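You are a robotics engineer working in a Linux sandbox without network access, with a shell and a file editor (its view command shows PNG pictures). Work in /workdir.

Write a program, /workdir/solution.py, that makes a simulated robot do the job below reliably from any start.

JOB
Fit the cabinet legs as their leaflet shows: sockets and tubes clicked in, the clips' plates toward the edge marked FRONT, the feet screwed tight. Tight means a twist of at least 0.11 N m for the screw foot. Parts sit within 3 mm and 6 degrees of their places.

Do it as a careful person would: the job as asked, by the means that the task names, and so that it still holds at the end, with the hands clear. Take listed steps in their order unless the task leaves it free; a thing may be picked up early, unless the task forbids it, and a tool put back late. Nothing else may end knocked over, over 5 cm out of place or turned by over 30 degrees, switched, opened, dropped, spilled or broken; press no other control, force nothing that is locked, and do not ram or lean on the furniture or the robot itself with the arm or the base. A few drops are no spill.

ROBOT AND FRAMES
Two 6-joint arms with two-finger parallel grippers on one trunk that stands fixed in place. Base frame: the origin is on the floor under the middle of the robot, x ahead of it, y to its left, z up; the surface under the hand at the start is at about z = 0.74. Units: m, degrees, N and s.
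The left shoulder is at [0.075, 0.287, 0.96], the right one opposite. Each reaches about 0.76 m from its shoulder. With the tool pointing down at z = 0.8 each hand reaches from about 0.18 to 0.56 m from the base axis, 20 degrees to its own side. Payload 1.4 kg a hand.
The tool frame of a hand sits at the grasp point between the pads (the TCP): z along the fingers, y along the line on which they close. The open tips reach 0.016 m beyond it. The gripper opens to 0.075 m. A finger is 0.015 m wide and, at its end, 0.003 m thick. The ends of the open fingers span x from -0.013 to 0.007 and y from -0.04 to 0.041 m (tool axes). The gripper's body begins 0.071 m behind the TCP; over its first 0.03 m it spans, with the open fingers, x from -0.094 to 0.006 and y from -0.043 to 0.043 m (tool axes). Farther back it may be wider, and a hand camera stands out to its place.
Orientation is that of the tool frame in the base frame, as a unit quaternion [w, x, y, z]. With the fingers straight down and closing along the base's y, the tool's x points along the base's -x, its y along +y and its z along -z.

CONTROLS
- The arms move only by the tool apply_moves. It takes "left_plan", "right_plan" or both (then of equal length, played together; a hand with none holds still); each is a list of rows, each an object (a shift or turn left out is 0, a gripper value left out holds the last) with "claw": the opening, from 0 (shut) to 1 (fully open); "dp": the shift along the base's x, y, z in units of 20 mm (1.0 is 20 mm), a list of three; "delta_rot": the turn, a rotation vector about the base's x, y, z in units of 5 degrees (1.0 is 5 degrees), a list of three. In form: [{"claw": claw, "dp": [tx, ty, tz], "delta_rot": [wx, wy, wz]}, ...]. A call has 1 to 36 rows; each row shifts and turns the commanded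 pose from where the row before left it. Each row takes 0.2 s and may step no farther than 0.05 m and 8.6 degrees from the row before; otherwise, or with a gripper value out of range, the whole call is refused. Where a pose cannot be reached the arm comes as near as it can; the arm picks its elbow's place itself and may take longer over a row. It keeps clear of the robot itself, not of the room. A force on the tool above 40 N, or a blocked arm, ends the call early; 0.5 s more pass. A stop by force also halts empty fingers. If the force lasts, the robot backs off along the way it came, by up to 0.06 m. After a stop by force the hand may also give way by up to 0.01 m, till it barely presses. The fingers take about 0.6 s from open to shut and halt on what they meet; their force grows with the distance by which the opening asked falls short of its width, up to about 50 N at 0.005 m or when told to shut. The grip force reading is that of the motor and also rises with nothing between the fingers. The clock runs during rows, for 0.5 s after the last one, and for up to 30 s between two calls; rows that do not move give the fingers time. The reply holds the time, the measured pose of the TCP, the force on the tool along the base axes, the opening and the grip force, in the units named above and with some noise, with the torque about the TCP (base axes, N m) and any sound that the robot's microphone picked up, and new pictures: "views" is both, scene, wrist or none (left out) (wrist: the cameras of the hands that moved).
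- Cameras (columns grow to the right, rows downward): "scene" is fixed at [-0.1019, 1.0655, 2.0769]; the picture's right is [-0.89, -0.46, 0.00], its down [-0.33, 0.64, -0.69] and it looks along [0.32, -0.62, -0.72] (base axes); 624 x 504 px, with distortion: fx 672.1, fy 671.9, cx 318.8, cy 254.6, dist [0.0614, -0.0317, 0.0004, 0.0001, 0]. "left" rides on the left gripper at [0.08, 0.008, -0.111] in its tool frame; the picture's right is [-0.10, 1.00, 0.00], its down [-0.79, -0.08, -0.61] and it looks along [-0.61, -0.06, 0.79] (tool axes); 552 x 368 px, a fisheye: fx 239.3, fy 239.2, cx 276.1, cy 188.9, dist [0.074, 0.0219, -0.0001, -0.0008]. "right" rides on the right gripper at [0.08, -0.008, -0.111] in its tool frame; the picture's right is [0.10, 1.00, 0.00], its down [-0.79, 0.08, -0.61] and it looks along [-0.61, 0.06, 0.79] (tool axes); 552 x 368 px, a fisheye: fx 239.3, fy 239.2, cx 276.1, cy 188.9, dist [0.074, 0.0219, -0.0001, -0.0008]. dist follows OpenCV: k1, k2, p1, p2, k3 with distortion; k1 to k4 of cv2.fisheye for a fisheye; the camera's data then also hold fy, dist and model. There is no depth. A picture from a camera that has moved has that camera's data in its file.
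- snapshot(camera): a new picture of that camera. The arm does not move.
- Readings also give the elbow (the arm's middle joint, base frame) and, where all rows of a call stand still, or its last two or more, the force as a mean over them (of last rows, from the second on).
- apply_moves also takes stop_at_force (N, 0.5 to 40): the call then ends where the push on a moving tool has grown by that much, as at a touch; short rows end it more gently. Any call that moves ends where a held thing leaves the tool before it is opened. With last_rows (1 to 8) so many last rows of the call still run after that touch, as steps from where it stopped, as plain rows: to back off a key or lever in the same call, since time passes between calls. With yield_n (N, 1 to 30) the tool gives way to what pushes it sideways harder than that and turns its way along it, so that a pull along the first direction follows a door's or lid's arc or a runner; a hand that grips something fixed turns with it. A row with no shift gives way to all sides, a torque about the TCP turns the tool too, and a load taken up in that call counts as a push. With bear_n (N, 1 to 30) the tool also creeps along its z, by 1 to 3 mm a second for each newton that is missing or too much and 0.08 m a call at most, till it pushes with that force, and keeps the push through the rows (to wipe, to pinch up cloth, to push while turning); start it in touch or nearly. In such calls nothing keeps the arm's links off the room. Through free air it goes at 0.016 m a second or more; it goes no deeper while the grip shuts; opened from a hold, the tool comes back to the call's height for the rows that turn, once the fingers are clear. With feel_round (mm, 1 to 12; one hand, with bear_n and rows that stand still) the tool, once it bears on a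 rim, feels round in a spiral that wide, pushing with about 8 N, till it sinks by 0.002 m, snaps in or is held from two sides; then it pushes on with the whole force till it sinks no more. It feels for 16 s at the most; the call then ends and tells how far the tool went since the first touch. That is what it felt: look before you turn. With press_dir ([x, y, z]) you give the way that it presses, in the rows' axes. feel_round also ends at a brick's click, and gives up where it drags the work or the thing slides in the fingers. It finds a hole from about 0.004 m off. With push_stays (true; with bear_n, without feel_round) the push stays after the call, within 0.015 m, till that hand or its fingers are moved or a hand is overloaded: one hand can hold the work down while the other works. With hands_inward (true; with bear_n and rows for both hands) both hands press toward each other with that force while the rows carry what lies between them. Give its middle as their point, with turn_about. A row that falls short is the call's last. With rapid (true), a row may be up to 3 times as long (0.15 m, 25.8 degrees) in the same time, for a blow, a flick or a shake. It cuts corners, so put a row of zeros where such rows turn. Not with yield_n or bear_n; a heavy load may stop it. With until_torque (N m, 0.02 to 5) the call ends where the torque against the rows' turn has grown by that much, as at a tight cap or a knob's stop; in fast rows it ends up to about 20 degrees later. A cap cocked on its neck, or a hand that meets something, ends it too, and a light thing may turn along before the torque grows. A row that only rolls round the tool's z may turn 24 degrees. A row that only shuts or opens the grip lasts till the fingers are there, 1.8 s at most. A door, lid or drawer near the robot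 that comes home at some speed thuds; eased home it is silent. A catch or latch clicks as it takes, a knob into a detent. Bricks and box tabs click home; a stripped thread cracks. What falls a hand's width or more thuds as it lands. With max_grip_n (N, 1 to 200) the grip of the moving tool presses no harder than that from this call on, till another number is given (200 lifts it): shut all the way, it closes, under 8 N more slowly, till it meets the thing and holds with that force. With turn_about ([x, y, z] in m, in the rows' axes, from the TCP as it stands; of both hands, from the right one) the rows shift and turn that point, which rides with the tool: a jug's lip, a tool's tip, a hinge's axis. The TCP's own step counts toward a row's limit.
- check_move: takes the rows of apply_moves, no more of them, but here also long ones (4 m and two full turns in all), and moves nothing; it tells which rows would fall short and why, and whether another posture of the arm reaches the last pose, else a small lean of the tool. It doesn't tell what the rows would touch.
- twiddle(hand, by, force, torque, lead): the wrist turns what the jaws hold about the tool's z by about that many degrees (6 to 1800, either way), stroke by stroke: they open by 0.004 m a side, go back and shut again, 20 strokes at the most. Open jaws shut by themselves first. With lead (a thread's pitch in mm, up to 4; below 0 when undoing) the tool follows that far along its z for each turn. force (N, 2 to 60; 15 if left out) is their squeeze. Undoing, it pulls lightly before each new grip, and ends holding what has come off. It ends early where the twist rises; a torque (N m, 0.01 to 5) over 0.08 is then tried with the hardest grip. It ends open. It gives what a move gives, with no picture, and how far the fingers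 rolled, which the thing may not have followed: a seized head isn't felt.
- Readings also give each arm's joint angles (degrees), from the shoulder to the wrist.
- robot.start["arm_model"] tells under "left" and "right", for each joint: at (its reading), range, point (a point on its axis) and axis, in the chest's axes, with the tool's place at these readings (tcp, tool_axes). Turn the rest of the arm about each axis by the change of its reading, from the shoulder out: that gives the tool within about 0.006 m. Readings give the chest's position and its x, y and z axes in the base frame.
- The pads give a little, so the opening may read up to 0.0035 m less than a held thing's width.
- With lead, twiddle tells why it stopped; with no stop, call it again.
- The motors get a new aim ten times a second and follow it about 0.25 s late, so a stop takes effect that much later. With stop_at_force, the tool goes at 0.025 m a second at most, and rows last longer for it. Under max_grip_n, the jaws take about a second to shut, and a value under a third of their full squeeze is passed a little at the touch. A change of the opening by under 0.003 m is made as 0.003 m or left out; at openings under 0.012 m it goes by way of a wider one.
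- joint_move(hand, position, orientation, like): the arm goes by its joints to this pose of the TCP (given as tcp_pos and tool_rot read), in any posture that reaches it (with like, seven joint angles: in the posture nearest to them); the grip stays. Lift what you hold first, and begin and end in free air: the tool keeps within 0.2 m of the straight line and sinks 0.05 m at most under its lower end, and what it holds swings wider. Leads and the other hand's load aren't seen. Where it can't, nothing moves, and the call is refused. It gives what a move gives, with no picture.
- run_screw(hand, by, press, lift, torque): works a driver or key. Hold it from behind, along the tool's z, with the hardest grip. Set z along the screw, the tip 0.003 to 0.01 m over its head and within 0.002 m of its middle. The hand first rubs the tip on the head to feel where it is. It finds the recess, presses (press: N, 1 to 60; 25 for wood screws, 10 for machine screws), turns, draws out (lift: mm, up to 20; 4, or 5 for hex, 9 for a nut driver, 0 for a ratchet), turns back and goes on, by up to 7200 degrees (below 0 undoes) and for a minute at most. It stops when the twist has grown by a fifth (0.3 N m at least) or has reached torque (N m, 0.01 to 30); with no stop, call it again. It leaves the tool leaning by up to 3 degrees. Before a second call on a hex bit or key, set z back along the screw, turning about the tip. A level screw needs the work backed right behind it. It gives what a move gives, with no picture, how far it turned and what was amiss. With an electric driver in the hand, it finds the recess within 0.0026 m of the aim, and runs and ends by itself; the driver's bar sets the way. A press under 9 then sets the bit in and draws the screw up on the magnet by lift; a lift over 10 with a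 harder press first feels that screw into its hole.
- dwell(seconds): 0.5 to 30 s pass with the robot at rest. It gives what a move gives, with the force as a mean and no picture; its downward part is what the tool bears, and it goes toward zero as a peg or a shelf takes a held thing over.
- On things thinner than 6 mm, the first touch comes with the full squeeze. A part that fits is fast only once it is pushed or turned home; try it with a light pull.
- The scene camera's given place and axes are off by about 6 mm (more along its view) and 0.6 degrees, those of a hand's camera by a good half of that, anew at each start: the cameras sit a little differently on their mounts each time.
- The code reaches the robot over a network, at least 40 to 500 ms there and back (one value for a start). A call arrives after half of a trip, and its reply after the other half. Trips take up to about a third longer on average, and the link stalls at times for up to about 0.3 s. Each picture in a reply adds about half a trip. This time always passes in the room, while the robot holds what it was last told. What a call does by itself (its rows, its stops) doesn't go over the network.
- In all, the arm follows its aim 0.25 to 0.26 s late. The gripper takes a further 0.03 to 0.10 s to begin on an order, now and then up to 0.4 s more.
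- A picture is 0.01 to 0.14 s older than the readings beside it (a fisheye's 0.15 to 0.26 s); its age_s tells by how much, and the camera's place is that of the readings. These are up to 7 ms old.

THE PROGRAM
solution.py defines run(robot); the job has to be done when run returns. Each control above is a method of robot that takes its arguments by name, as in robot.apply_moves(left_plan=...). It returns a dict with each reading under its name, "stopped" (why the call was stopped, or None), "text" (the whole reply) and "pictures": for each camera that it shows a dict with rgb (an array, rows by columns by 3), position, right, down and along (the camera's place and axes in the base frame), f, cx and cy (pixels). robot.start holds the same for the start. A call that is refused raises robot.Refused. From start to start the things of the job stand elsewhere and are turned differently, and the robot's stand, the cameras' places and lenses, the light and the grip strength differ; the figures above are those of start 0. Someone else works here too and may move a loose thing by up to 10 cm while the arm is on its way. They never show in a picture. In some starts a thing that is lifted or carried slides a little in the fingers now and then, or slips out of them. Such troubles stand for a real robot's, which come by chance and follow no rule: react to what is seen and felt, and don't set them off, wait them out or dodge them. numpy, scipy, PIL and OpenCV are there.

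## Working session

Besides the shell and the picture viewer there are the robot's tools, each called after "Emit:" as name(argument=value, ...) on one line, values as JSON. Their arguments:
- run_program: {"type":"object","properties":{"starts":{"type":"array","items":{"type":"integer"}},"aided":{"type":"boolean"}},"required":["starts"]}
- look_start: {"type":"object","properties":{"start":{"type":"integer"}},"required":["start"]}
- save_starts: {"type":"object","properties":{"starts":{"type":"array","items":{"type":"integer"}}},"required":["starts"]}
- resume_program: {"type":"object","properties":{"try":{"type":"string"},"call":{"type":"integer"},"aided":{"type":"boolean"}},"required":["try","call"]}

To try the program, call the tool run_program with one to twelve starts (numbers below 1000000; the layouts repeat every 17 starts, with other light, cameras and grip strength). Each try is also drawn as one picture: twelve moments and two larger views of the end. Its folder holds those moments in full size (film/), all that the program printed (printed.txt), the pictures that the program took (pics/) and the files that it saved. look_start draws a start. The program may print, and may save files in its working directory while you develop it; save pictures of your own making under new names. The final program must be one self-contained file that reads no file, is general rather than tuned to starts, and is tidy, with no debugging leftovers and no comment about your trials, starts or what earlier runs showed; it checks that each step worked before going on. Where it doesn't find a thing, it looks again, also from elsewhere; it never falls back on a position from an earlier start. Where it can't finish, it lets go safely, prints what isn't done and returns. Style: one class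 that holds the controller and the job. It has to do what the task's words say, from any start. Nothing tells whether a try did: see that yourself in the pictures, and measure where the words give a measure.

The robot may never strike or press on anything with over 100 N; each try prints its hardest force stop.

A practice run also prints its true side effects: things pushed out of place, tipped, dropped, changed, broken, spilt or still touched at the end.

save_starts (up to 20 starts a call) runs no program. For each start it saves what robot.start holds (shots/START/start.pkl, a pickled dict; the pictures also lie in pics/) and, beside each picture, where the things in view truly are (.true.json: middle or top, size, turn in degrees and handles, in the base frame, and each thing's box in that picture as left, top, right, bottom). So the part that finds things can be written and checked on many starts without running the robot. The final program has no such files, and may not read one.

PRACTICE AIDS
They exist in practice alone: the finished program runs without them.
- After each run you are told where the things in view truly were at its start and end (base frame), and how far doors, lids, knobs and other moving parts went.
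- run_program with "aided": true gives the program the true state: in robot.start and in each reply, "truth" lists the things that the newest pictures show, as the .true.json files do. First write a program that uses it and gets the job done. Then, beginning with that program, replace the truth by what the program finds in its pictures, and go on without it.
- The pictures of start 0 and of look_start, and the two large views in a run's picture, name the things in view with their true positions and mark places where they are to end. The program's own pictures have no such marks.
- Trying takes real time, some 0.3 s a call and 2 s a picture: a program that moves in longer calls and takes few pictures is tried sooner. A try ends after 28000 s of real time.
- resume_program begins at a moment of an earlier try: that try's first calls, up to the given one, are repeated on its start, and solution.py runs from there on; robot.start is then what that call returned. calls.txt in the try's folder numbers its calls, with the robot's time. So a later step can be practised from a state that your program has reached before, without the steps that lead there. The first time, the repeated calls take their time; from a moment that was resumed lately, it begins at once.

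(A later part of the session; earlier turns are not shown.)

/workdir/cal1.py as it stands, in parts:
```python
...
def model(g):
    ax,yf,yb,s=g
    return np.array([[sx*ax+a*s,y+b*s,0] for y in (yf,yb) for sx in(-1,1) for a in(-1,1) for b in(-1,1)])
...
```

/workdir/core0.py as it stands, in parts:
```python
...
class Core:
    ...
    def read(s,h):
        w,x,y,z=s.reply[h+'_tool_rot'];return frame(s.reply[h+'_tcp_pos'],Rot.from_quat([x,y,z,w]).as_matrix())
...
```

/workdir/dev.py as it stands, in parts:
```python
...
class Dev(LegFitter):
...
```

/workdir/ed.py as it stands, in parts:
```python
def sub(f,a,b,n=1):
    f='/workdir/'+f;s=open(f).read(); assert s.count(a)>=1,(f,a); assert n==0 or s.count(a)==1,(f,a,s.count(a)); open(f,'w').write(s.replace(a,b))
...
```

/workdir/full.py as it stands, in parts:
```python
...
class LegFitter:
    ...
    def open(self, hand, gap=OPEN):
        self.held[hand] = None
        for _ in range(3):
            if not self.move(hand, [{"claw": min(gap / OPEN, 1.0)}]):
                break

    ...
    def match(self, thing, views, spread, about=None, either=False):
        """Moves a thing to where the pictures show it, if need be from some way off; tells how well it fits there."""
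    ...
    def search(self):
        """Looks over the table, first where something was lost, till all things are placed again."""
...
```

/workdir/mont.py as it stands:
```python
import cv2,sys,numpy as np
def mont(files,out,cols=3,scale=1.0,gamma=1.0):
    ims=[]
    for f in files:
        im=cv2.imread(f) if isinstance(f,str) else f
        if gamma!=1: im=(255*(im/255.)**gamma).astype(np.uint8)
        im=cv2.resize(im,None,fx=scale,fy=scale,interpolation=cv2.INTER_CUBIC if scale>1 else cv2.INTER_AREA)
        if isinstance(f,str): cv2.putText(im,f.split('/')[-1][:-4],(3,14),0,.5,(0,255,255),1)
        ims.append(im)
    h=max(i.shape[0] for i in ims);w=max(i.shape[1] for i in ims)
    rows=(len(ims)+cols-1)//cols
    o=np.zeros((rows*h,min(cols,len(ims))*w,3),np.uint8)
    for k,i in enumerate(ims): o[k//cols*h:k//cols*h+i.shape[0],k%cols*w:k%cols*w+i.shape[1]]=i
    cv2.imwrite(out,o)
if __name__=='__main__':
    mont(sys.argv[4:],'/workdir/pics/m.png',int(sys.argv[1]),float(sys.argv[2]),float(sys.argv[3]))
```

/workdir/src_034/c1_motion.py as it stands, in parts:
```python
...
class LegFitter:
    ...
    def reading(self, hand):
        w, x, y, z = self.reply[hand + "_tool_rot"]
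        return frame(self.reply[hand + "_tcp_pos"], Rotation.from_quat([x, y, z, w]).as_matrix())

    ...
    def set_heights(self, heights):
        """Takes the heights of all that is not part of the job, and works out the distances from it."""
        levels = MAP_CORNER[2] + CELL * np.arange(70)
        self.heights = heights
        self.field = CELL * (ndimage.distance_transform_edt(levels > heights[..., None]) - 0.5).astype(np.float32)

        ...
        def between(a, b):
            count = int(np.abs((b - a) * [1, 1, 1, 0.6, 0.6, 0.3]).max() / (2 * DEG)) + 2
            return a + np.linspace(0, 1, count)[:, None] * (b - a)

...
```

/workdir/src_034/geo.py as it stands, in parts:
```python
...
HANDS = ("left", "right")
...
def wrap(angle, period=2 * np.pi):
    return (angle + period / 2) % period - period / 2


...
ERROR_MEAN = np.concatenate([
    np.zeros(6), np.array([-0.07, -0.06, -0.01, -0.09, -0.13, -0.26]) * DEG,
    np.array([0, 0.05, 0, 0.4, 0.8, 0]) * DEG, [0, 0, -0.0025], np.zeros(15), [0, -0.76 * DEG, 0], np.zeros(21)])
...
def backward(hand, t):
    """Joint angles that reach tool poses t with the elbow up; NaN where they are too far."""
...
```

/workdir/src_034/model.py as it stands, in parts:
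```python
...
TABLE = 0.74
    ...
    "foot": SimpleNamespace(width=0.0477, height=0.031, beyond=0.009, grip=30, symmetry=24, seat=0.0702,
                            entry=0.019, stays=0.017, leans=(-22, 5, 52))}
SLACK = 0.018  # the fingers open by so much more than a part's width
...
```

```bash
cd /workdir && cat dev.py && cat seg.py && cat drv_full.py && grep -n "DBG" src/*.py | cut -c1-170
```

```text
import sys,pickle,time;sys.path.insert(0,'/workdir')
from full import *
import full,traceback
np.set_printoptions(precision=4,suppress=True,linewidth=200)
class Dev(LegFitter):
    def __init__(s,robot):
        s.calls=0;s.now=robot.start.get('truth');s.truth0=s.now;s.t0=time.time();s.cpu0=time.process_time();LegFitter.__init__(s,robot)
    def log(s,*a):
        print('#%d %.0fs'%(s.calls,s.reply.get('time_s',0)),*a,file=open('dbg.txt','a') if s.robot is not None else sys.stdout)
    def called(s,name,r):
        s.calls+=1
        if 'truth' in r: s.now=r['truth']
    def looked(s,v):
        v.truth=s.now;v.call=s.calls
        s.__dict__.setdefault('record',[]).append(SimpleNamespace(call=s.calls,hand=v.hand,tool=v.tool,truth=s.now,q=v.q,play=v.play,gap=v.gap))
    def follow(s,h,commands,**o):
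        a=(s.calls,h,s.joints[h].copy(),backward(h,s.aim[h]),backward(h,np.array(commands)),s.lead[h].copy())
        r=LegFitter.follow(s,h,commands,**o)
        s.__dict__.setdefault('moves',[]).append(a+(s.joints[h].copy(),r,[f.name for f in traceback.extract_stack()[-5:-1]]))
        return r
    def show(s,h,tag=''):
        r=s.reply;std=('time_s','chest','left_','right_','left joints','right joints','truth')
        T=s.tool(h);e=s.reading(h)
        s.log(tag,h,(T[:3,3]*1000).round(1),'lag',((s.aim[h][:3,3]-e[:3,3])*1000).round(1),'F',r[h+'_force'],'T',r[h+'_torque'],'gap',r[h+'_finger_gap'],r[h+'_gripper_force'],[l[:150] for l in r['text'].split('\n') if not l.startswith(std)])
    def save(s,name='state'):
        d={k:v for k,v in s.__dict__.items() if k not in('robot','field')};keep=[]
        for v in s.views: keep.append({k:v.__dict__.pop(k) for k in list(v.__dict__) if k in('blind','edges','masks')})
        pickle.dump(d,open(name+'.pkl','wb'))
        for v,k in zip(s.views,keep): v.__dict__.update(k)
        s.log('saved',name,'cpu %.0f real %.0f'%(time.process_time()-s.cpu0,time.time()-s.t0))
    @classmethod
    def load(c,robot,path,views=False):
        s=c.__new__(c);s.__dict__.update(pickle.load(open(path,'rb')));s.robot=robot;s.set_heights(s.heights);s.__dict__.setdefault('doubtful',None);s.__dict__.setdefault('fast',set());s.__dict__.setdefault('mishaps',{h:[] for h in HANDS});s.__dict__.setdefault('leaning',{});s.__dict__.setdefault('unsure',set());s.__dict__.setdefault('lead',{h:np.zeros(6) for h in HANDS})
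        if getattr(s,'table',None) is not None and not views: s.views=[]
        if getattr(s,'white',None):
            for v in s.views: s.develop(v)
        s.t0=time.time();s.cpu0=time.process_time()
        return s
    def overlay(s,v,things,half=50,k=3,others=(),pegs=False,at=None):
        P=[project(v.lens,apply(inverse(v.pose),s.contour(v,t,list(things)+list(others),pg)[0])) for t in things for pg in((False,True) if pegs and t.kind=='socket' else (False,))]
        uv=np.vstack(P);c=project(v.lens,apply(inverse(v.pose),apply(things[0].pose,SURFACES[things[0].kind].mean(0)) if at is None else at)).round()
        im=cv2.getRectSubPix(v.rgb,(2*half+1,2*half+1),(float(c[0]),float(c[1])));im=(255*(im/255.)**.6).astype(np.uint8)
        im=cv2.resize(im,None,fx=k,fy=k,interpolation=cv2.INTER_CUBIC)[...,::-1].copy()
        for x,y in (uv-c+half+.5)*k-.5: cv2.circle(im,(int(round(x)),int(round(y))),1,(0,255,255),-1)
        return im
    def brief(s):
        x,sd=s.fitted_by;k=np.array([1e3,1e3,1e3,1/DEG,1/DEG,1/DEG,1])
        return ' '.join('%.1f'%a for a in x*k)+' | '+' '.join('%.1f'%a for a in sd*k)
    def keep(s,v,things,**k):
        import os
        if s.robot is None: return
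        os.makedirs('o',exist_ok=True);s.kept=getattr(s,'kept',0)+1
        cv2.imwrite('o/%03d_%d.png'%(s.calls,s.kept),s.overlay(v,things,**k))
    def state(s,h,seat,tag):
        r=s.reply;std=('time_s','chest','left_','right_','left joints','right joints','truth')
        P=s.tool(h)@s.held[h].grasp if s.held[h] else s.tool(h)
        s.log('  ',tag,((P[:3,3]-seat[:3,3])*1e3).round(1),(rotvec(P[:3,:3]@seat[:3,:3].T)/DEG).round(1),'lag',((s.aim[h][:3,3]-s.reading(h)[:3,3])*1000).round(1),'F',r[h+'_force'],'Tz',r[h+'_torque'][2],'gap',r[h+'_finger_gap'],[l[:130] for l in r['text'].split('\n') if not l.startswith(std)] or '')
    def change(s,a,b):
        return ' '.join('%.1f'%x for x in np.r_[(b-a)[:3,3]*1e3,rotvec(b[:3,:3]@a[:3,:3].T)/DEG])
    def mark(s,kind,leg):
        if s.robot is None: return
        import os;os.makedirs('st',exist_ok=True)
        d={k:v for k,v in s.__dict__.items() if k not in('robot','field','record','moves','views','truth0')};d['views']=[]
        d['reply']={k:v for k,v in s.reply.items() if k!='pictures'}
        pickle.dump(d,open('st/%04d_%s%d.pkl'%(s.calls,kind,leg),'wb'))
import sys,glob,re
d=glob.glob('/workdir/runs/%s*start%s'%(sys.argv[1],sys.argv[2]))[0]
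for l in open(d+'/dbg.txt'):
    m=re.match(r'#(\d+) \d+s (.*)',l)
    if m and int(sys.argv[3])<=int(m[1])<=int(sys.argv[4]) and (len(sys.argv)>5 or not re.match('panel|local',m[2])): print('#'+m[1],re.sub(r' +',' ',m[2])[:int(sys.argv[5]) if len(sys.argv)>5 else 250])
import sys,os;sys.path.insert(0,'/workdir')
from dev import *
def run(robot):
    s=Dev(robot)
    try: s.run()
    finally: s.save()
src/c1_motion.py:39:        self.called(name, reply)  # DBG
src/c1_motion.py:74:            self.show(hand, "STOP")  # DBG
src/c1_motion.py:266:            self.log("no route", hand, goal[:3, 3])  # DBG
src/c2_sight.py:25:        self.looked(view)  # DBG
src/c2_sight.py:126:        view.holes = holes, np.array(pixels)  # DBG
src/c2_sight.py:170:        self.log("blue", blue)  # DBG
src/c2_sight.py:173:            for view in self.sightings("left") + self.sightings("right"):  # DBG
src/c2_sight.py:174:                view.seen = turn(z=np.pi) @ view.seen  # DBG
src/c2_sight.py:207:        self.calibrated = np.sqrt(np.mean(residuals(x[None])[0, 123:] ** 2)), np.linalg.norm(x[:120])  # DBG
src/c3_find.py:76:        self.fitted_by = x[:7], np.sqrt(np.diag(np.linalg.inv(hessian)))[:7]  # DBG
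src/c3_find.py:189:        self.peg_scores = scores  # DBG
src/c3_find.py:214:        self.log("panel", round(support, 2), (untwist(inverse(self.panel) @ panel) * [1e3, 1e3, 1e3, 57, 57, 57]).round(1))  # DBG
src/c3_find.py:244:                self.log("gone", thing.kind, thing.pose[:3, 3], colours)  # DBG
src/c3_find.py:274:            self.log("search", radius, len(views), {kind: self.missing(kind) for kind in COUNTS})  # DBG
src/c5_handle.py:38:        self.log("load", round(support, 2), self.change(view.tool @ load.grasp, part.pose))  # DBG
src/c5_handle.py:41:                before = part.pose  # DBG
src/c5_handle.py:43:                self.log("pegs %.2f %.1f" % (self.peg_scores.max(), heading(inverse(before) @ part.pose) / DEG))  # DBG
src/c5_handle.py:45:        self.keep(view, [part], pegs=True)  # DBG
src/c5_handle.py:51:            self.show(hand, "LOST")  # DBG
src/c5_handle.py:62:        self.log("SECOND LOOK")  # DBG
src/c5_handle.py:69:        self.log("lowered", ((self.tool(hand) - goal)[:3, 3] * 1e3).round(1))  # DBG
src/c5_handle.py:85:            before = thing.pose  # DBG
src/c5_handle.py:87:            self.log("pick", hand, thing.kind, thing.pose[:3, 3], round(support, 2), self.change(before, thing.pose), "screened" * int(screened))  # D
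src/c5_handle.py:88:            self.keep(view, [thing])  # DBG
src/c5_handle.py:97:            self.show(hand, "PICK FAILED")  # DBG
src/c5_handle.py:105:            self.show(hand, "UNSEEN LOAD")  # DBG
src/c5_handle.py:114:        self.log("NUDGE", thing.kind, thing.pose[:3, 3], stroke and (stroke[0], stroke[1][:3, 3], stroke[2][:3, 3]))  # DBG
src/c5_handle.py:140:        self.state(hand, pose, "put")  # DBG
src/c5_handle.py:173:                self.keep(view, self.assembly(move @ panel), others=hiding, at=apply(self.panel, [*LEGS[leg], 0.03]), half=75, k=2)  # DBG
src/c5_handle.py:175:        self.log("PANEL UNSEEN")  # DBG
src/c5_handle.py:176:        self.keep(view, self.assembly(self.panel), half=150, k=1)  # DBG
src/c5_handle.py:189:        self.log("   MISFIT", part.kind, (miss * 1e3).round(1), (aside[:2] * 1e3).round(1), "%.1f" % (wrap(heading(inverse(seen.panel) @ part.pose), 
src/c5_handle.py:209:            self.state(hand, seen.panel @ seat, "start %.1f %.1f %.1f" % (1e3 * aside[0], 1e3 * aside[1], twisted / PEG_CIRCLE / DEG))  # DBG
src/c5_handle.py:211:            self.state(hand, seen.panel @ seat, "offered")  # DBG
src/c5_handle.py:229:            self.state(hand, goal @ (self.held[hand].grasp if self.held[hand] else np.eye(4)), "push %d" % force)  # DBG
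src/c5_handle.py:242:            self.state(hand, axis @ shift(z=-miss.height), "slide %d" % forces[0])  # DBG
src/c5_handle.py:282:        self.log("INSPECT" if len(views) == 1 else "REVIEW", kind, leg, round(support, 2), self.change(panel @ self.seat(kind, leg), part.pose))  # D
src/c5_handle.py:283:        self.keep(views[0], [part], others=self.assembly(panel)) if views else None  # DBG
src/c5_handle.py:325:        self.log("RESEAT", kind, leg, hand, pose is not None, "%.1f %.0f" % (costs.min(), np.arctan2(-grasps[best][2, 0], -grasps[best][2, 2]) / DEG)
src/c5_handle.py:348:        seen = []  # DBG
src/c5_handle.py:354:            seen.append(self.reply[hand + "_torque"][2])  # DBG
src/c5_handle.py:355:        self.log("   TURN h %.1f" % (heights[0] * 1e3), step * 8, "free", free, self.reply[hand + "_torque"][2], seen, self.reply[hand + "_force"], r
src/c5_handle.py:366:        self.log("stroke", hand, round(angles[-1] / DEG), round(np.arctan2(-grasps[0, 2, 0], -grasps[0, 2, 2]) / DEG))  # DBG
src/c5_handle.py:387:            self.log("STALLED", leg)  # DBG
src/c5_handle.py:417:        self.log("plan", kind, leg, plan and "%s %.1f %.0f" % (plan.hand, plan.cost, np.arctan2(-plan.grasp[2, 0], -plan.grasp[2, 2]) / DEG))  # DBG
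src/c5_handle.py:451:            self.mark(kind, leg)  # DBG
src/c5_handle.py:486:        self.log("found", {kind: self.missing(kind) for kind in COUNTS}, [round(float(t.support), 2) for t in self.loose])  # DBG
src/c5_handle.py:520:        self.log("END", {kind: self.undone(kind) for kind in ORDER})  # DBG
```

```bash
cd /workdir && python3 seg.py 034 68 350 400 220 | head -60; echo ------; python3 seg.py 034 69 286 312 220 | head -30; echo -----; python3 seg.py 034 62 130 160 220 | head -40; ls runs/034_start68 runs/034_start68/o | head -30
```

```text
#351 lowered [0. 0.1 0.1]
#354 load 0.31 0.4 3.8 -2.9 3.0 -0.1 -0.0
#355 SECOND LOOK
#356 load 0.32 0.5 4.1 -3.2 3.2 -0.2 -0.0
#356 UNSEEN LOAD left [457.7 311.6 847.6] lag [-1.4 1.7 1.8] F [1.7, -0.5, -2.8] T [-0.08, -0.08, -0.02] gap 0.0304 50.4 []
#371 panel 0.81 [-2.2 -1.6 -0.4 -0.1 0.3 0.3]
#371 search 0.17 6 {'socket': 0, 'tube': 0, 'foot': 0, 'clip': 0, 'block': 0}
#371 plan tube 1 left 0.1 10
#374 pick left tube [0.4565 0.3142 0.7407] 0.86 0.8 0.0 -0.2 -0.2 -0.1 -0.0 
#376 lowered [-2.1 0.7 -0.3]
#379 load 0.29 0.0 0.0 0.0 0.0 0.0 0.0
#380 SECOND LOOK
#381 load 0.3 0.0 0.0 0.0 0.0 0.0 0.0
#381 UNSEEN LOAD left [454.5 316.6 848.2] lag [-0.5 -0.2 1.3] F [-1.8, -0.6, -1.7] T [-0.01, -0.08, 0.03] gap 0.0297 50.1 []
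#396 panel 0.81 [ 0.8 0.2 -1.1 -0.2 0.3 -0.1]
#396 search 0.17 6 {'socket': 0, 'tube': 0, 'foot': 0, 'clip': 0, 'block': 0}
#396 plan tube 1 left 0.2 10
#399 pick left tube [0.4552 0.3182 0.7404] 0.84 2.2 1.4 -0.3 0.0 -0.2 -0.0 
------
#286 pick right tube [0.4706 0.1957 0.7563] 0.79 -0.5 1.4 -0.4 -0.0 0.0 -0.1 
#288 lowered [-0.2 -0.3 0.6]
#291 load 0.22 0.0 0.0 0.0 0.0 0.0 0.0
#292 SECOND LOOK
#293 load 0.23 0.0 0.0 0.0 0.0 0.0 0.0
#293 UNSEEN LOAD right [446.6 130.8 793. ] lag [-0.1 -0.5 3. ] F [0.7, 2.0, -2.4] T [0.06, 0.0, 0.01] gap 0.0311 45.6 []
#309 panel 0.84 [ 1. -0.8 1.3 0. -0.1 -0.1]
#309 search 0.17 6 {'socket': 0, 'tube': 0, 'foot': 0, 'clip': 0, 'block': 0}
#309 plan tube 0 left 5.6 -60
#312 pick left tube [0.4698 0.1914 0.7558] 0.74 -0.8 0.5 -0.7 -0.1 0.0 -0.0 
-----
#130  offered [-2.1 -2.7 5. ] [-0.1 0.3 -0.8] lag [-0. -1. -6.] F [-1.1, 2.8, 8.9] Tz -0.29 gap 0.036 
#131 load 0.53 0.2 2.4 1.3 4.4 -1.4 0.0
#131 panel 0.86 [-1.2 -0. -1.4 0.1 -0.3 0.3]
#131  MISFIT socket [0.5 2.1 7.4] [1.2 4.2] -0.6
#139  start 0.0 -1.0 0.0 [-0.2 -3.4 12.8] [-0. -0.2 -0. ] lag [ 1.3 -1.7 2.2] F [-2.1, 0.8, -1.8] Tz -0.04 gap 0.036 
#140  offered [-1.3 -5. 9.7] [-0.7 0.1 0. ] lag [-0.7 -0.7 -9.5] F [4.3, 3.1, 13.6] Tz 0.02 gap 0.036 
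#141 load 0.0 0.0 0.0 0.0 0.0 0.0 0.0
#142 SECOND LOOK
#143 load 0.0 0.0 0.0 0.0 0.0 0.0 0.0
#143 PANEL UNSEEN
#157 panel 0.88 [ 2. -0.9 -0.7 0.1 0.1 -0. ]
#157 search 0.17 6 {'socket': 0, 'tube': 0, 'foot': 0, 'clip': 0, 'block': 0}
runs/034_start68:
calls.txt
dbg.txt
film
film.png
o
pics
printed.txt
solution.py
st
state.pkl

runs/034_start68/o:
086_1.png
088_2.png
1010_252.png
1010_253.png
1017_254.png
1017_255.png
1023_256.png
1029_257.png
1031_258.png
1031_259.png
1036_260.png
1036_261.png
1039_262.png
1039_263.png
103_3.png
1042_264.png
1042_265.png
```

```bash
cd /workdir && python3 mont.py 4 1 1 runs/034_start68/o/354_* runs/034_start68/o/379_* runs/034_start68/o/404_* runs/034_start68/o/40[2-5]_* runs/034_start69/o/291_* runs/034_start62/o/131_* runs/034_start62/o/141_* 2>&1 | tail -2; ls runs/034_start68/o/40*
```

```text
runs/034_start68/o/404_95.png
runs/034_start68/o/406_96.png
runs/034_start68/o/406_97.png
```

View /workdir/pics/m.png

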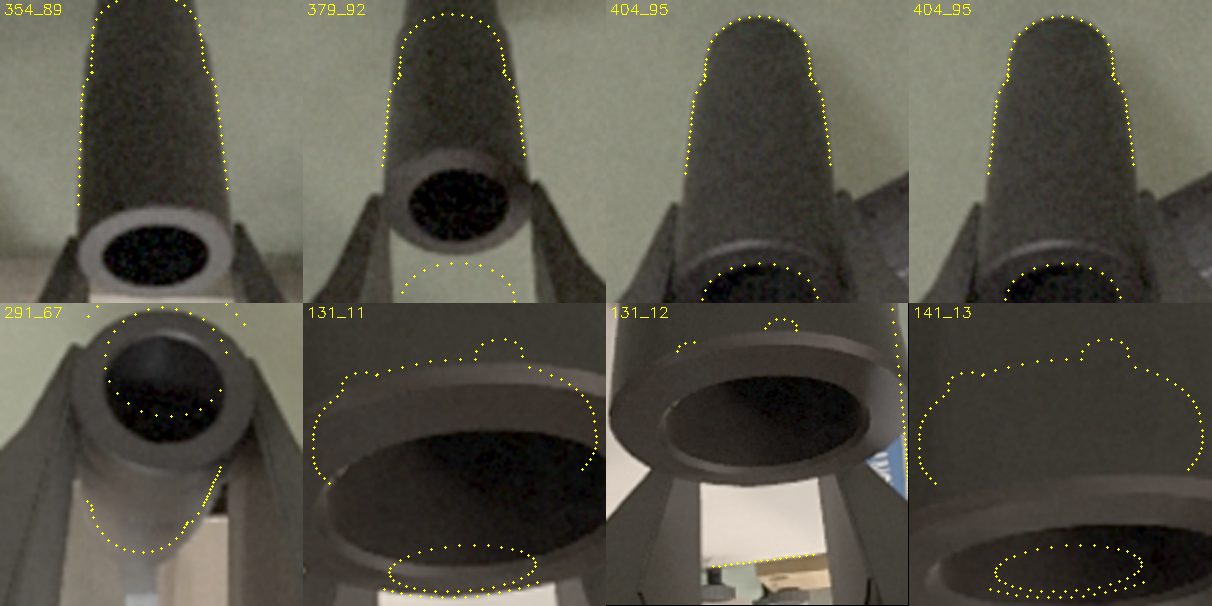

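```bash
cd /workdir && grep -n "plan clip" runs/034_start68/dbg.txt runs/034_start70/dbg.txt runs/034_start71/dbg.txt; grep -n "plan tube 0" runs/034_start71/dbg.txt; python3 - <<'E'
import re
def series(run,a,b):
    for l in open('/workdir/runs/%s/dbg.txt'%run):
        m=re.match(r'#(\d+) \d+s +(.*)',l)
        if m and a<=int(m[1])<=b and re.match('start|MISFIT|offered',m[2]):
            t=re.sub(r' +',' ',m[2])
            print('#'+m[1],t[:60] if t.startswith('start') else t[:52] if t.startswith('MISFIT') else t[:28]+' '+re.search(r'F \[.*?\]',t)[0],end='\n' if t.startswith('MISFIT') else ' | ')
series('034_start68',440,600)
E
```

```text
runs/034_start68/dbg.txt:213:#418 834s plan clip 0 left 0.1 10
runs/034_start68/dbg.txt:247:#465 901s plan clip 1 left 0.9 10
runs/034_start68/dbg.txt:325:#612 1087s plan clip 1 right 0.1 10
runs/034_start70/dbg.txt:162:#316 706s plan clip 0 left 0.1 10
runs/034_start70/dbg.txt:226:#395 828s plan clip 1 left 2.3 -10
runs/034_start70/dbg.txt:232:#410 858s plan clip 1 right 0.1 10
runs/034_start71/dbg.txt:249:#518 1017s plan clip 0 left 2.6 -0
runs/034_start71/dbg.txt:255:#535 1050s plan clip 0 right 0.6 20
runs/034_start71/dbg.txt:353:#691 1276s plan clip 1 left 1.4 -10
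94:#239 553s plan tube 0 left 2.3 -0
100:#254 588s plan tube 0 right 0.3 20
#440 start 0.5 0.0 0.0 [ 1.3 0.4 64.1] [-0. -0.1 -0. ] lag [ 0.2  | #441 offered [ 1.2 0.5 58.1] [-0. F [1.0, 0.5, 14.5] | #442 MISFIT clip [ 1.6 -0.3 60.4] [ 1.4 -0.3] 0.0
#450 start 0.0 0.5 0.0 [-0.4 1.5 63.2] [ 0.1 0. -0. ] lag [-0.9 - | #451 offered [-0.2 1.2 54.7] [0.  F [-0.5, -0.5, 8.0] | #452 MISFIT clip [-0. -0.2 55.8] [-4.2 -0.2] 0.1
#462 MISFIT clip [-0.2 -0.3 -0.3] [-54.1 -0.3] -0.0
#482 start 0.0 0.0 0.0 [-0.8 0.7 63.5] [ 0.2 0.1 -0. ] lag [ 0.5  | #483 offered [-1.5 1.9 57.6] [0.3 F [4.1, -7.0, 10.8] | #484 MISFIT clip [-0.2 1.9 60.5] [-0.3 2.1] -0.1
#492 start 0.0 0.0 0.0 [ 0.1 -1.1 63.7] [ 0.1 0.1 -0. ] lag [ 1.5 | #493 offered [-1.4 0.8 57.7] [0.2 F [4.4, -6.3, 10.0] | #494 MISFIT clip [ 0.2 1.3 60.4] [0. 1.5] 0.1
#502 start 0.0 -0.5 0.0 [-0.4 -1.7 62.8] [ 0.2 0.3 -0. ] lag [ 2. | #503 offered [-1.2 -0.4 57.8] [ 0 F [5.5, -7.5, 8.6] | #504 MISFIT clip [-0.5 -0.2 60.2] [-0.8 0.1] -0.3
#512 start 0.5 -0.5 0.0 [ 1. -3.3 62.1] [-0. 0.1 -0. ] lag [ 1. - | #513 offered [ 0.9 -3.3 57.8] [-0 F [4.6, -7.7, 8.3] | #514 MISFIT clip [ 1.9 -3.1 60. ] [ 1.4 -2.6] 0.1
#518 start 0.5 -0.5 0.0 [ 0.6 -2.4 64.3] [-0.1 -0. 0. ] lag [-1.3 | #519 offered [-0.9 -0.1 57.8] [-0 F [4.6, -7.2, 7.8] | #520 MISFIT clip [-0. 0.1 60.5] [-0.2 0.2] -0.3
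#528 start 0.5 -0.5 0.0 [ 0. -0.9 63.2] [0.2 0.2 0. ] lag [2.1 0. | #529 offered [-2.2 1.3 57.1] [ 0. F [0.9, -2.2, 9.2] | #530 MISFIT clip [-0.7 1.6 60.6] [-0.7 1.6] -0.2
#538 start 0.5 -0.5 0.0 [ 1.2 -2.3 64.5] [ 0.1 -0.1 0. ] lag [ 0. | #539 offered [ 0.3 -1.3 57.8] [ 0 F [5.1, -7.4, 9.0] | #540 MISFIT clip [ 1.2 -1.1 60.3] [ 0.9 -0.8] -0.1
#548 start -0.5 -1.0 0.0 [-0.7 -2.2 62.5] [ 0.3 0.2 -0. ] lag [ 2 | #549 offered [-0.1 -3.6 57.9] [-0 F [5.4, -7.8, 8.2] | #550 MISFIT clip [ 1.5 -3.1 60.2] [ 1.2 -2.8] -0.1
#553 start -0.5 -1.0 0.0 [-0.4 -2.6 63.2] [0.2 0.2 0. ] lag [ 1.9 | #554 offered [-0.4 -2.7 58.1] [-0 F [4.7, -7.8, 8.3] | #555 MISFIT clip [ 1.4 -1.8 60.2] [ 1.1 -1.5] -0.2
#563 start -1.0 -1.0 0.0 [-1.8 -1. 61.3] [0.3 0.1 0. ] lag [-1.6  | #564 offered [-3.6 0.8 55.7] [0.5 F [3.5, -3.9, 14.7] | #565 MISFIT clip [-1.3 0.7 59.7] [-1.9 1.3] -0.4
#573 start -0.5 -1.0 0.0 [-0.7 -3.2 64.3] [0.2 0.1 0. ] lag [-1.7 | #574 offered [-2.6 -1.3 58. ] [0. F [4.5, -7.3, 7.6] | #575 MISFIT clip [-1.3 -1.7 60. ] [-1.7 -1.3] 0.0
#583 start 1.5 0.5 0.0 [ 0.2 1.2 59.1] [0.7 0.4 0.1] lag [-0.6 -1 | #584 offered [-0.5 0.8 57.5] [0.4 F [-4.8, 7.7, 4.7] | #585 MISFIT clip [ 1.1 1.1 60.3] [0.9 1.3] -0.1
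#593 start 0.0 -1.0 0.0 [-1.6 -0.9 60. ] [ 0.7 0.5 -0.1] lag [ 1. | #594 offered [-1.1 -1.3 57.6] [ 0 F [4.6, -6.6, 9.6] | #595 MISFIT clip [ 0.1 -1.2 60.2] [-0.1 -1. ] -0.2
```

```bash
cd /workdir && cat ed.py && awk 'length>120 {print FILENAME": "FNR": "length}' solution.py && cat > lint.py <<'E'
import ast,sys,builtins,symtable,re
src=open('/workdir/solution.py').read();tree=ast.parse(src)
top=symtable.symtable(src,'s','exec');G={s.get_name() for s in top.get_symbols() if s.is_assigned() or s.is_imported() or s.is_namespace()}
used=set()
def walk(t):
    for s in t.get_symbols():
        if s.is_global() and s.is_referenced() or (t is top and s.is_referenced()):
            used.add(s.get_name())
            if s.get_name() not in G and not hasattr(builtins,s.get_name()): print('undefined',s.get_name(),t.get_name())
    def free(t): return {s.get_name() for c in t.get_children() for s in c.get_symbols() if s.is_free()}|{n for c in t.get_children() for n in free(c)}
    if t.get_type()=='function':
        for s in t.get_symbols():
            if s.is_local() and not s.is_referenced() and s.get_name() not in free(t) and s.get_name() not in('_','self') and not s.get_name().startswith('.'): print('unused local',s.get_name(),'in',t.get_name())
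    for c in t.get_children(): walk(c)
walk(top)
print('unused globals',G-used-{'run'})
cls=[n for n in tree.body if isinstance(n,ast.ClassDef)][0]
meths={n.name for n in cls.body if isinstance(n,ast.FunctionDef)}
loads={n.attr for n in ast.walk(tree) if isinstance(n,ast.Attribute) and isinstance(n.ctx,ast.Load)}
stores={n.attr for n in ast.walk(tree) if isinstance(n,ast.Attribute) and isinstance(n.ctx,ast.Store)}
selfl={n.attr for n in ast.walk(tree) if isinstance(n,ast.Attribute) and isinstance(n.ctx,ast.Load) and isinstance(n.value,ast.Name) and n.value.id=='self'}
print('unused methods',meths-loads-{'__init__'},'stored never read',stores-loads,'self undefined',selfl-meths-stores)
print('long',[i+1 for i,l in enumerate(src.splitlines()) if len(l)>120])
print('words',re.findall(r'(?i)\b(dbg|debug|trial run|truth|start \d+|todo)\b',src))
E
python3 lint.py
```

```text
def sub(f,a,b,n=1):
    f='/workdir/'+f;s=open(f).read(); assert s.count(a)>=1,(f,a); assert n==0 or s.count(a)==1,(f,a,s.count(a)); open(f,'w').write(s.replace(a,b))
def between(f,a,b,new):
    f='/workdir/'+f;s=open(f).read(); i=s.index(a); j=s.index(b,i+1) if b else len(s); open(f,'w').write(s[:i]+new+s[j:])
solution.py: 1157: 121
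solution.py: 1160: 146
solution.py: 1362: 122
solution.py: 1449: 122
solution.py: 1616: 124
unused local x in surface
unused local y in surface
unused local a in surface
unused local gap in hand_spheres
unused local gap in hand_mask
unused local side in hand_mask
unused local masks in colour_maps
unused local links in steer
unused local but in things
unused local points in balance_colours
unused local hand in sightings
unused local ground in find_panel
unused local points in best_views
unused local others in fit
unused local within in fit
unused local moved in fit
unused local votes in find_things
unused local support in sight_leg
unused local points in review
unused globals {'grasps_of', 'surface', 'wrap'}
unused methods set() stored never read {'heights'} self undefined set()
long [1157, 1160, 1362, 1449, 1616]
words []
```

```bash
cd /workdir && grep -n "wrap(" src/*.py dev.py | cut -c1-120; grep -n "heights" src/*.py dev.py | cut -c1-140; sed -n 92,140p src/model.py; sed -n 1,32p src/c1_motion.py
```

```text
src/c5_handle.py:189:        self.log("   MISFIT", part.kind, (miss * 1e3).round(1), (aside[:2] * 1e3).round(1), "%.1f" 
src/geo.py:83:def wrap(angle, period=2 * np.pi):
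src/c1_motion.py:31:        self.set_heights(np.where(MAP[..., 0] > 0.56, 1.05, 0.85))
src/c1_motion.py:145:    def set_heights(self, heights):
src/c1_motion.py:146:        """Takes the heights of all that is not part of the job, and works out the distances from it."""
src/c1_motion.py:148:        self.heights = heights
src/c1_motion.py:149:        self.field = CELL * (ndimage.distance_transform_edt(levels > heights[..., None]) - 0.5).astype(np.float32)
src/c2_sight.py:149:                self.set_heights(np.where(MAP[..., 0] > self.panel[0, 3] + 0.2, 1.05, 0.85))
src/c3_find.py:192:    def map_heights(self, votes, weight):
src/c3_find.py:201:        heights = TABLE + large * (CELL * ndimage.maximum_filter(tops, 7) + 0.018)
src/c3_find.py:204:        heights[hidden] = np.where(MAP[hidden][:, 0] > self.panel[0, 3] + 0.12, 1.05, 0.83)
src/c3_find.py:205:        self.set_heights(heights)
src/c5_handle.py:338:    def stroke(self, hand, tools, heights, grip, push):
src/c5_handle.py:344:        ahead = tools[2:][heights[2:] > 0.0012]
src/c5_handle.py:355:        self.log("   TURN h %.1f" % (heights[0] * 1e3), step * 8, "free", free, self.reply[hand + "_torque"][2], seen, 
src/c5_handle.py:484:        self.map_heights(votes, weight)
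dev.py:33:        s=c.__new__(c);s.__dict__.update(pickle.load(open(path,'rb')));s.robot=robot;s.set_heights(s.heights);s.__dict__.setdefaul
            low + thick / 2, high - thick / 2, int((high - low) / max(thick, 0.008)) + 1)]
        spheres += [(x, side * (gap / 2 + y), z, radius) for x, y, radius in section for side in (-1, 1)]
    spheres += [(x, y, -0.088, 0.019) for x in np.linspace(-0.08, -0.008, 4) for y in np.linspace(-0.034, 0.034, 4)]
    spheres += [(-0.044, 0, z, 0.038) for z in (-0.125, -0.166)]
    spheres += [(x, 0, -0.135, 0.014) for x in (0, 0.03, 0.055)] + [(0.085, 0, -0.122, 0.024)]
    return np.array(spheres)


def hand_mask(lens, mount, gap):
    """Where a hand's camera sees its own gripper, or nothing."""
    rows, columns = np.mgrid[:lens["size"][0], :lens["size"][1]]
    mask = (np.hypot(columns - lens["cx"], rows - lens["cy"]) > 1.15 * lens["f"]).astype(np.uint8)
    mask[:2] = mask[-2:] = 1
    hulls = [list(itertools.product((-0.094, 0.006), (-0.05, 0, 0.05), (-0.066, -0.13)))]
    for side, i in itertools.product((-1, 1), range(len(FINGER) - 1)):
        hulls.append([(x, side * (gap / 2 + y), z) for z, low, high, thick in FINGER[i:i + 2]
                      for x in (low, high) for y in (0, thick)])
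    for hull in hulls:
        corners = project(lens, apply(inverse(mount), hull)).round().astype(np.int32)
        cv2.fillConvexPoly(mask, cv2.convexHull(corners), 1)
    return cv2.dilate(mask, np.ones((7, 7), np.uint8)).astype(np.float32)


def tool_pose(place, yaw=0.0, lean=0.0):
    """The tool at a place; with a lean the fingers point away from the camera's side."""
    return frame(place) @ turn(z=yaw) @ turn(y=-np.asarray(lean)) @ FINGERS_DOWN


CELL = 0.005
MAP_CORNER = np.array([0.1, -0.8, TABLE + CELL / 2])
SPACE = (MAP_CORNER + CELL * np.moveaxis(np.mgrid[:150, :280, :22], 0, -1)).astype(np.float32)
MAP = SPACE[:, :, 0].astype(float)
OPEN = 0.075


HOME = 0.0012  # a part that is no higher over its seat is home
UPRIGHT = (-22, 10, 52)  # the least, the best and the greatest lean of the tool for a push, in degrees

# How each part is held and fitted: the width between the pads, the height of their touch on the part and how far
# beyond the TCP it lies, the grip; its turns that look the same; the height of its seat over the panel; how far
# over the seat it first meets its place, and how far over it it may be let go; the tool's leans in fitting it.
PARTS = {
    "socket": SimpleNamespace(width=0.0377, height=0.030, beyond=0.007, grip=50, symmetry=4, seat=-0.009,
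                              entry=0.009, stays=0.007, leans=(18, 35, 52)),
    "tube": SimpleNamespace(width=0.0317, height=0.068, beyond=0.005, grip=50, symmetry=24, seat=0.005,
                            entry=0.0235, stays=0.018, leans=UPRIGHT),
    "clip": SimpleNamespace(width=0.0418, height=0.011, beyond=0.0105, grip=50, symmetry=1, seat=0.0286,
                            entry=0.0607, stays=0.056, leans=(-22, 10, 42)),
    "foot": SimpleNamespace(width=0.0477, height=0.031, beyond=0.009, grip=30, symmetry=24, seat=0.0702,
from src.model import *


class LegFitter:
    """The controller and the job."""

    def __init__(self, robot):
        self.robot = robot
        self.reply = robot.start
        self.random = np.random.default_rng(0)
        self.errors = {hand: ERROR_MEAN.copy() for hand in HANDS}
        self.play = {hand: np.zeros(6) for hand in HANDS}
        self.aim = {hand: self.reading(hand) for hand in HANDS}
        self.joints = {hand: backward(hand, self.aim[hand]) for hand in HANDS}
        self.lead = {hand: np.zeros(6) for hand in HANDS}
        self.held = {hand: None for hand in HANDS}
        self.mounts = {hand: [] for hand in HANDS}
        self.lens = {}
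        self.white = {}
        self.views = []
        self.panel = None
        self.loose = []
        self.fitted = {}
        self.leaning = {}
        self.fast = set()
        self.mishaps = {hand: [] for hand in HANDS}
        self.unsure = set()
        self.heard = ""
        self.table = None
        self.doubtful = None
        self.set_heights(np.where(MAP[..., 0] > 0.56, 1.05, 0.85))
        for hand in HANDS:
```

```bash
cd /workdir && grep -n "def strain" -B8 -A20 src/c4_plan.py | head -50; sed -n 1,12p src/colour.py; grep -n "def run" -A16 src/c5_handle.py
```

```text
10-        return shift(*LEGS[leg], PARTS[kind].seat)
11-
12-    def screened(self, hand, tools):
13-        """Whether the robot's stand comes between the hand's camera and its work at these poses."""
14-        work, eye = tools[..., None, :3, 3], apply(tools, self.mount(hand)[None, :3, 3]) + RISE * UP
15-        along = np.linspace(0.3, 1, 10)
16-        return (distance(ROBOT_STAND, work + along[:, None] * (eye - work)) < 0.045 - 0.035 * along).any(-1)
17-
18:    def strain(self, hand, tools, gap, things, rise=RISE):
19-        """How awkward it is to work at each pose and to rise from it; inf where that cannot be done.
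20-        Plans keep a margin that a hand may use up once it has its part, and shun poses that have failed."""
21-        cost, margin = np.full(len(tools), np.inf), 0.3 if self.held[hand] else 1.0
22-        reach = np.minimum(self.reach(hand, tools), self.reach(hand, shift(z=rise) @ tools))
23-        able = np.flatnonzero((reach > margin * 3 * DEG) & (tools[:, 2, 2] < -0.4))
24-        if len(able):
25-            able = able[self.clearance(hand, tools[able], gap, things) > margin * 0.0015]
26-        if len(able):
27-            room = self.clearance(hand, shift(z=0.007) @ tools[able], gap, things)
28-            cost[able] = ((np.maximum(0.012 - room, 0) / 0.005) ** 2
29-                          + (np.maximum(12 * DEG - reach[able], 0) / 0.1) ** 2
30-                          + 1 + tools[able, 2, 2] + 4 * self.screened(hand, tools[able]))
31-        for pose in self.mishaps[hand]:
32-            cost += 1.5 * np.exp(-(((tools - pose)[:, :3] * [2, 2, 2, 25]) ** 2).sum((1, 2)))
33-        return cost
34-
35-    def fitting_strain(self, hand, kind, leg, grasps, things, leans=None):
36-        """The same for fitting a part in each grasp."""
37-        part, tools = PARTS[kind], self.panel @ self.seat(kind, leg) @ grasps
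38-        lean, (least, best, most) = np.arctan2(-tools[:, 2, 0], -tools[:, 2, 2]), np.multiply(leans or part.leans, DEG)
from src.model import *


# ---------------------------------------------------------------- colours

def colour_maps(rgb, white):
    """For each colour of thing, an image that rises across its outline, and one that says where it is."""
    rgb = rgb.astype(np.float32) / white.astype(np.float32)
    red, green, blue = np.moveaxis(rgb, -1, 0)
    light, greenness = rgb.mean(2), cv2.GaussianBlur(green - (red + blue) / 2, (0, 0), 0.8)
    table = (greenness > 0.06 * light) & (greenness < 0.14 * light) & (light > 0.25)
    gain = 0.6 / np.percentile(light[table], 60) if table.sum() > 4000 else 1.0
525:    def run(self):
526-        try:
527-            if not self.prepare():
528-                print("The panel or its front edge was not found.")
529-            elif all(self.fit_all(kind) for kind in ORDER):
530-                self.review([0, 1, 2, 3])
531-                all(self.fit_all(kind) for kind in ORDER)
532-        except self.robot.Refused as refusal:
533-            print("A call was refused:", refusal)
534-        self.leave()
535-
536-
537:def run(robot):
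538-    LegFitter(robot).run()
```

```bash
cd /workdir && python3 - <<'E'
from ed import *
sub('src/geo.py','''def wrap(angle, period=2 * np.pi):
    return (angle + period / 2) % period - period / 2


''','')
sub('dev.py','class Dev(LegFitter):','full.wrap=wrap=lambda a,period=2*np.pi:(a+period/2)%period-period/2\nclass Dev(LegFitter):')
sub('src/c1_motion.py','        self.heights = heights\n','        self.heights = heights  # DBG\n')
between('src/c1_motion.py','        self.errors = {hand: ERROR','        self.set_heights(np.where(MAP[..., 0] > 0.56','''        self.heard = ""

        # The arms.
        self.errors = {hand: ERROR_MEAN.copy() for hand in HANDS}
        self.play = {hand: np.zeros(6) for hand in HANDS}  # at which end of its play each joint lies
        self.aim = {hand: self.reading(hand) for hand in HANDS}  # the commanded pose
        self.joints = {hand: backward(hand, self.aim[hand]) for hand in HANDS}
        self.lead = {hand: np.zeros(6) for hand in HANDS}  # how far the aim runs ahead of each joint
        self.held = {hand: None for hand in HANDS}

        # The cameras.
        self.mounts = {hand: [] for hand in HANDS}
        self.lens = {}
        self.white = {}
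        self.views = []

        # The work.
        self.table = None  # its outline
        self.panel = None  # its pose
        self.loose = []  # the things that lie about
        self.fitted = {}  # by kind and leg, the poses of parts in the panel's frame
        self.leaning = {}  # likewise, how far they lean
        self.fast = set()  # likewise, those that have clicked in or are screwed tight
        self.unsure = set()  # legs that want another look
        self.doubtful = None  # a place that wants another look
        self.mishaps = {hand: [] for hand in HANDS}  # poses of the tool that have failed

''')
between('src/model.py','CELL = 0.005','# How each part is held','''# ---------------------------------------------------------------- the table as a grid

CELL = 0.005
MAP_CORNER = np.array([0.1, -0.8, TABLE + CELL / 2])
SPACE = (MAP_CORNER + CELL * np.moveaxis(np.mgrid[:150, :280, :22], 0, -1)).astype(np.float32)
MAP = SPACE[:, :, 0].astype(float)


# ---------------------------------------------------------------- handling

HOME = 0.0012  # a part that is no higher over its seat is home
UPRIGHT = (-22, 10, 52)  # the least, the best and the greatest lean of the tool for a push, in degrees

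''')
print(open('/workdir/src/model.py').read().split('leans=(-22, 5, 52))}')[1][:900])
E
```

```text
SLACK = 0.018  # the fingers open by so much more than a part's width
RISE = 0.035  # the hand comes and goes so high over its work
PEG_CIRCLE = 0.02
PUSHES = (6, 12, 18, 24, 29, 34)
TIME_LIMIT = 6000
PITCH = 0.003
THREAD = 0.012  # a foot that is set into its tube stands so far over its seat
STROKE_STEP = 8 * DEG
STIFFNESS = np.array([300, 300, 160, 11, 11, 8])  # of the joints, N m per radian
DRAG = np.array([0.05, 0.23, 0.13, 0.44, 0.51, 0.55]) * DEG  # how far friction holds each joint behind its aim


def grasps_of(kind):
    """Poses of the tool in a part's frame, and a number that grasps share if the part's symmetry makes them alike."""
    part = PARTS[kind]
    around, lean = np.mgrid[:24, -15:16].reshape(2, -1)
    tools = tool_pose(part.height * UP, around * 15 * DEG, lean * 10 * DEG) @ shift(-0.001, 0, -part.beyond)
    able = np.full(len(tools), True)
    for gap, least in 
```

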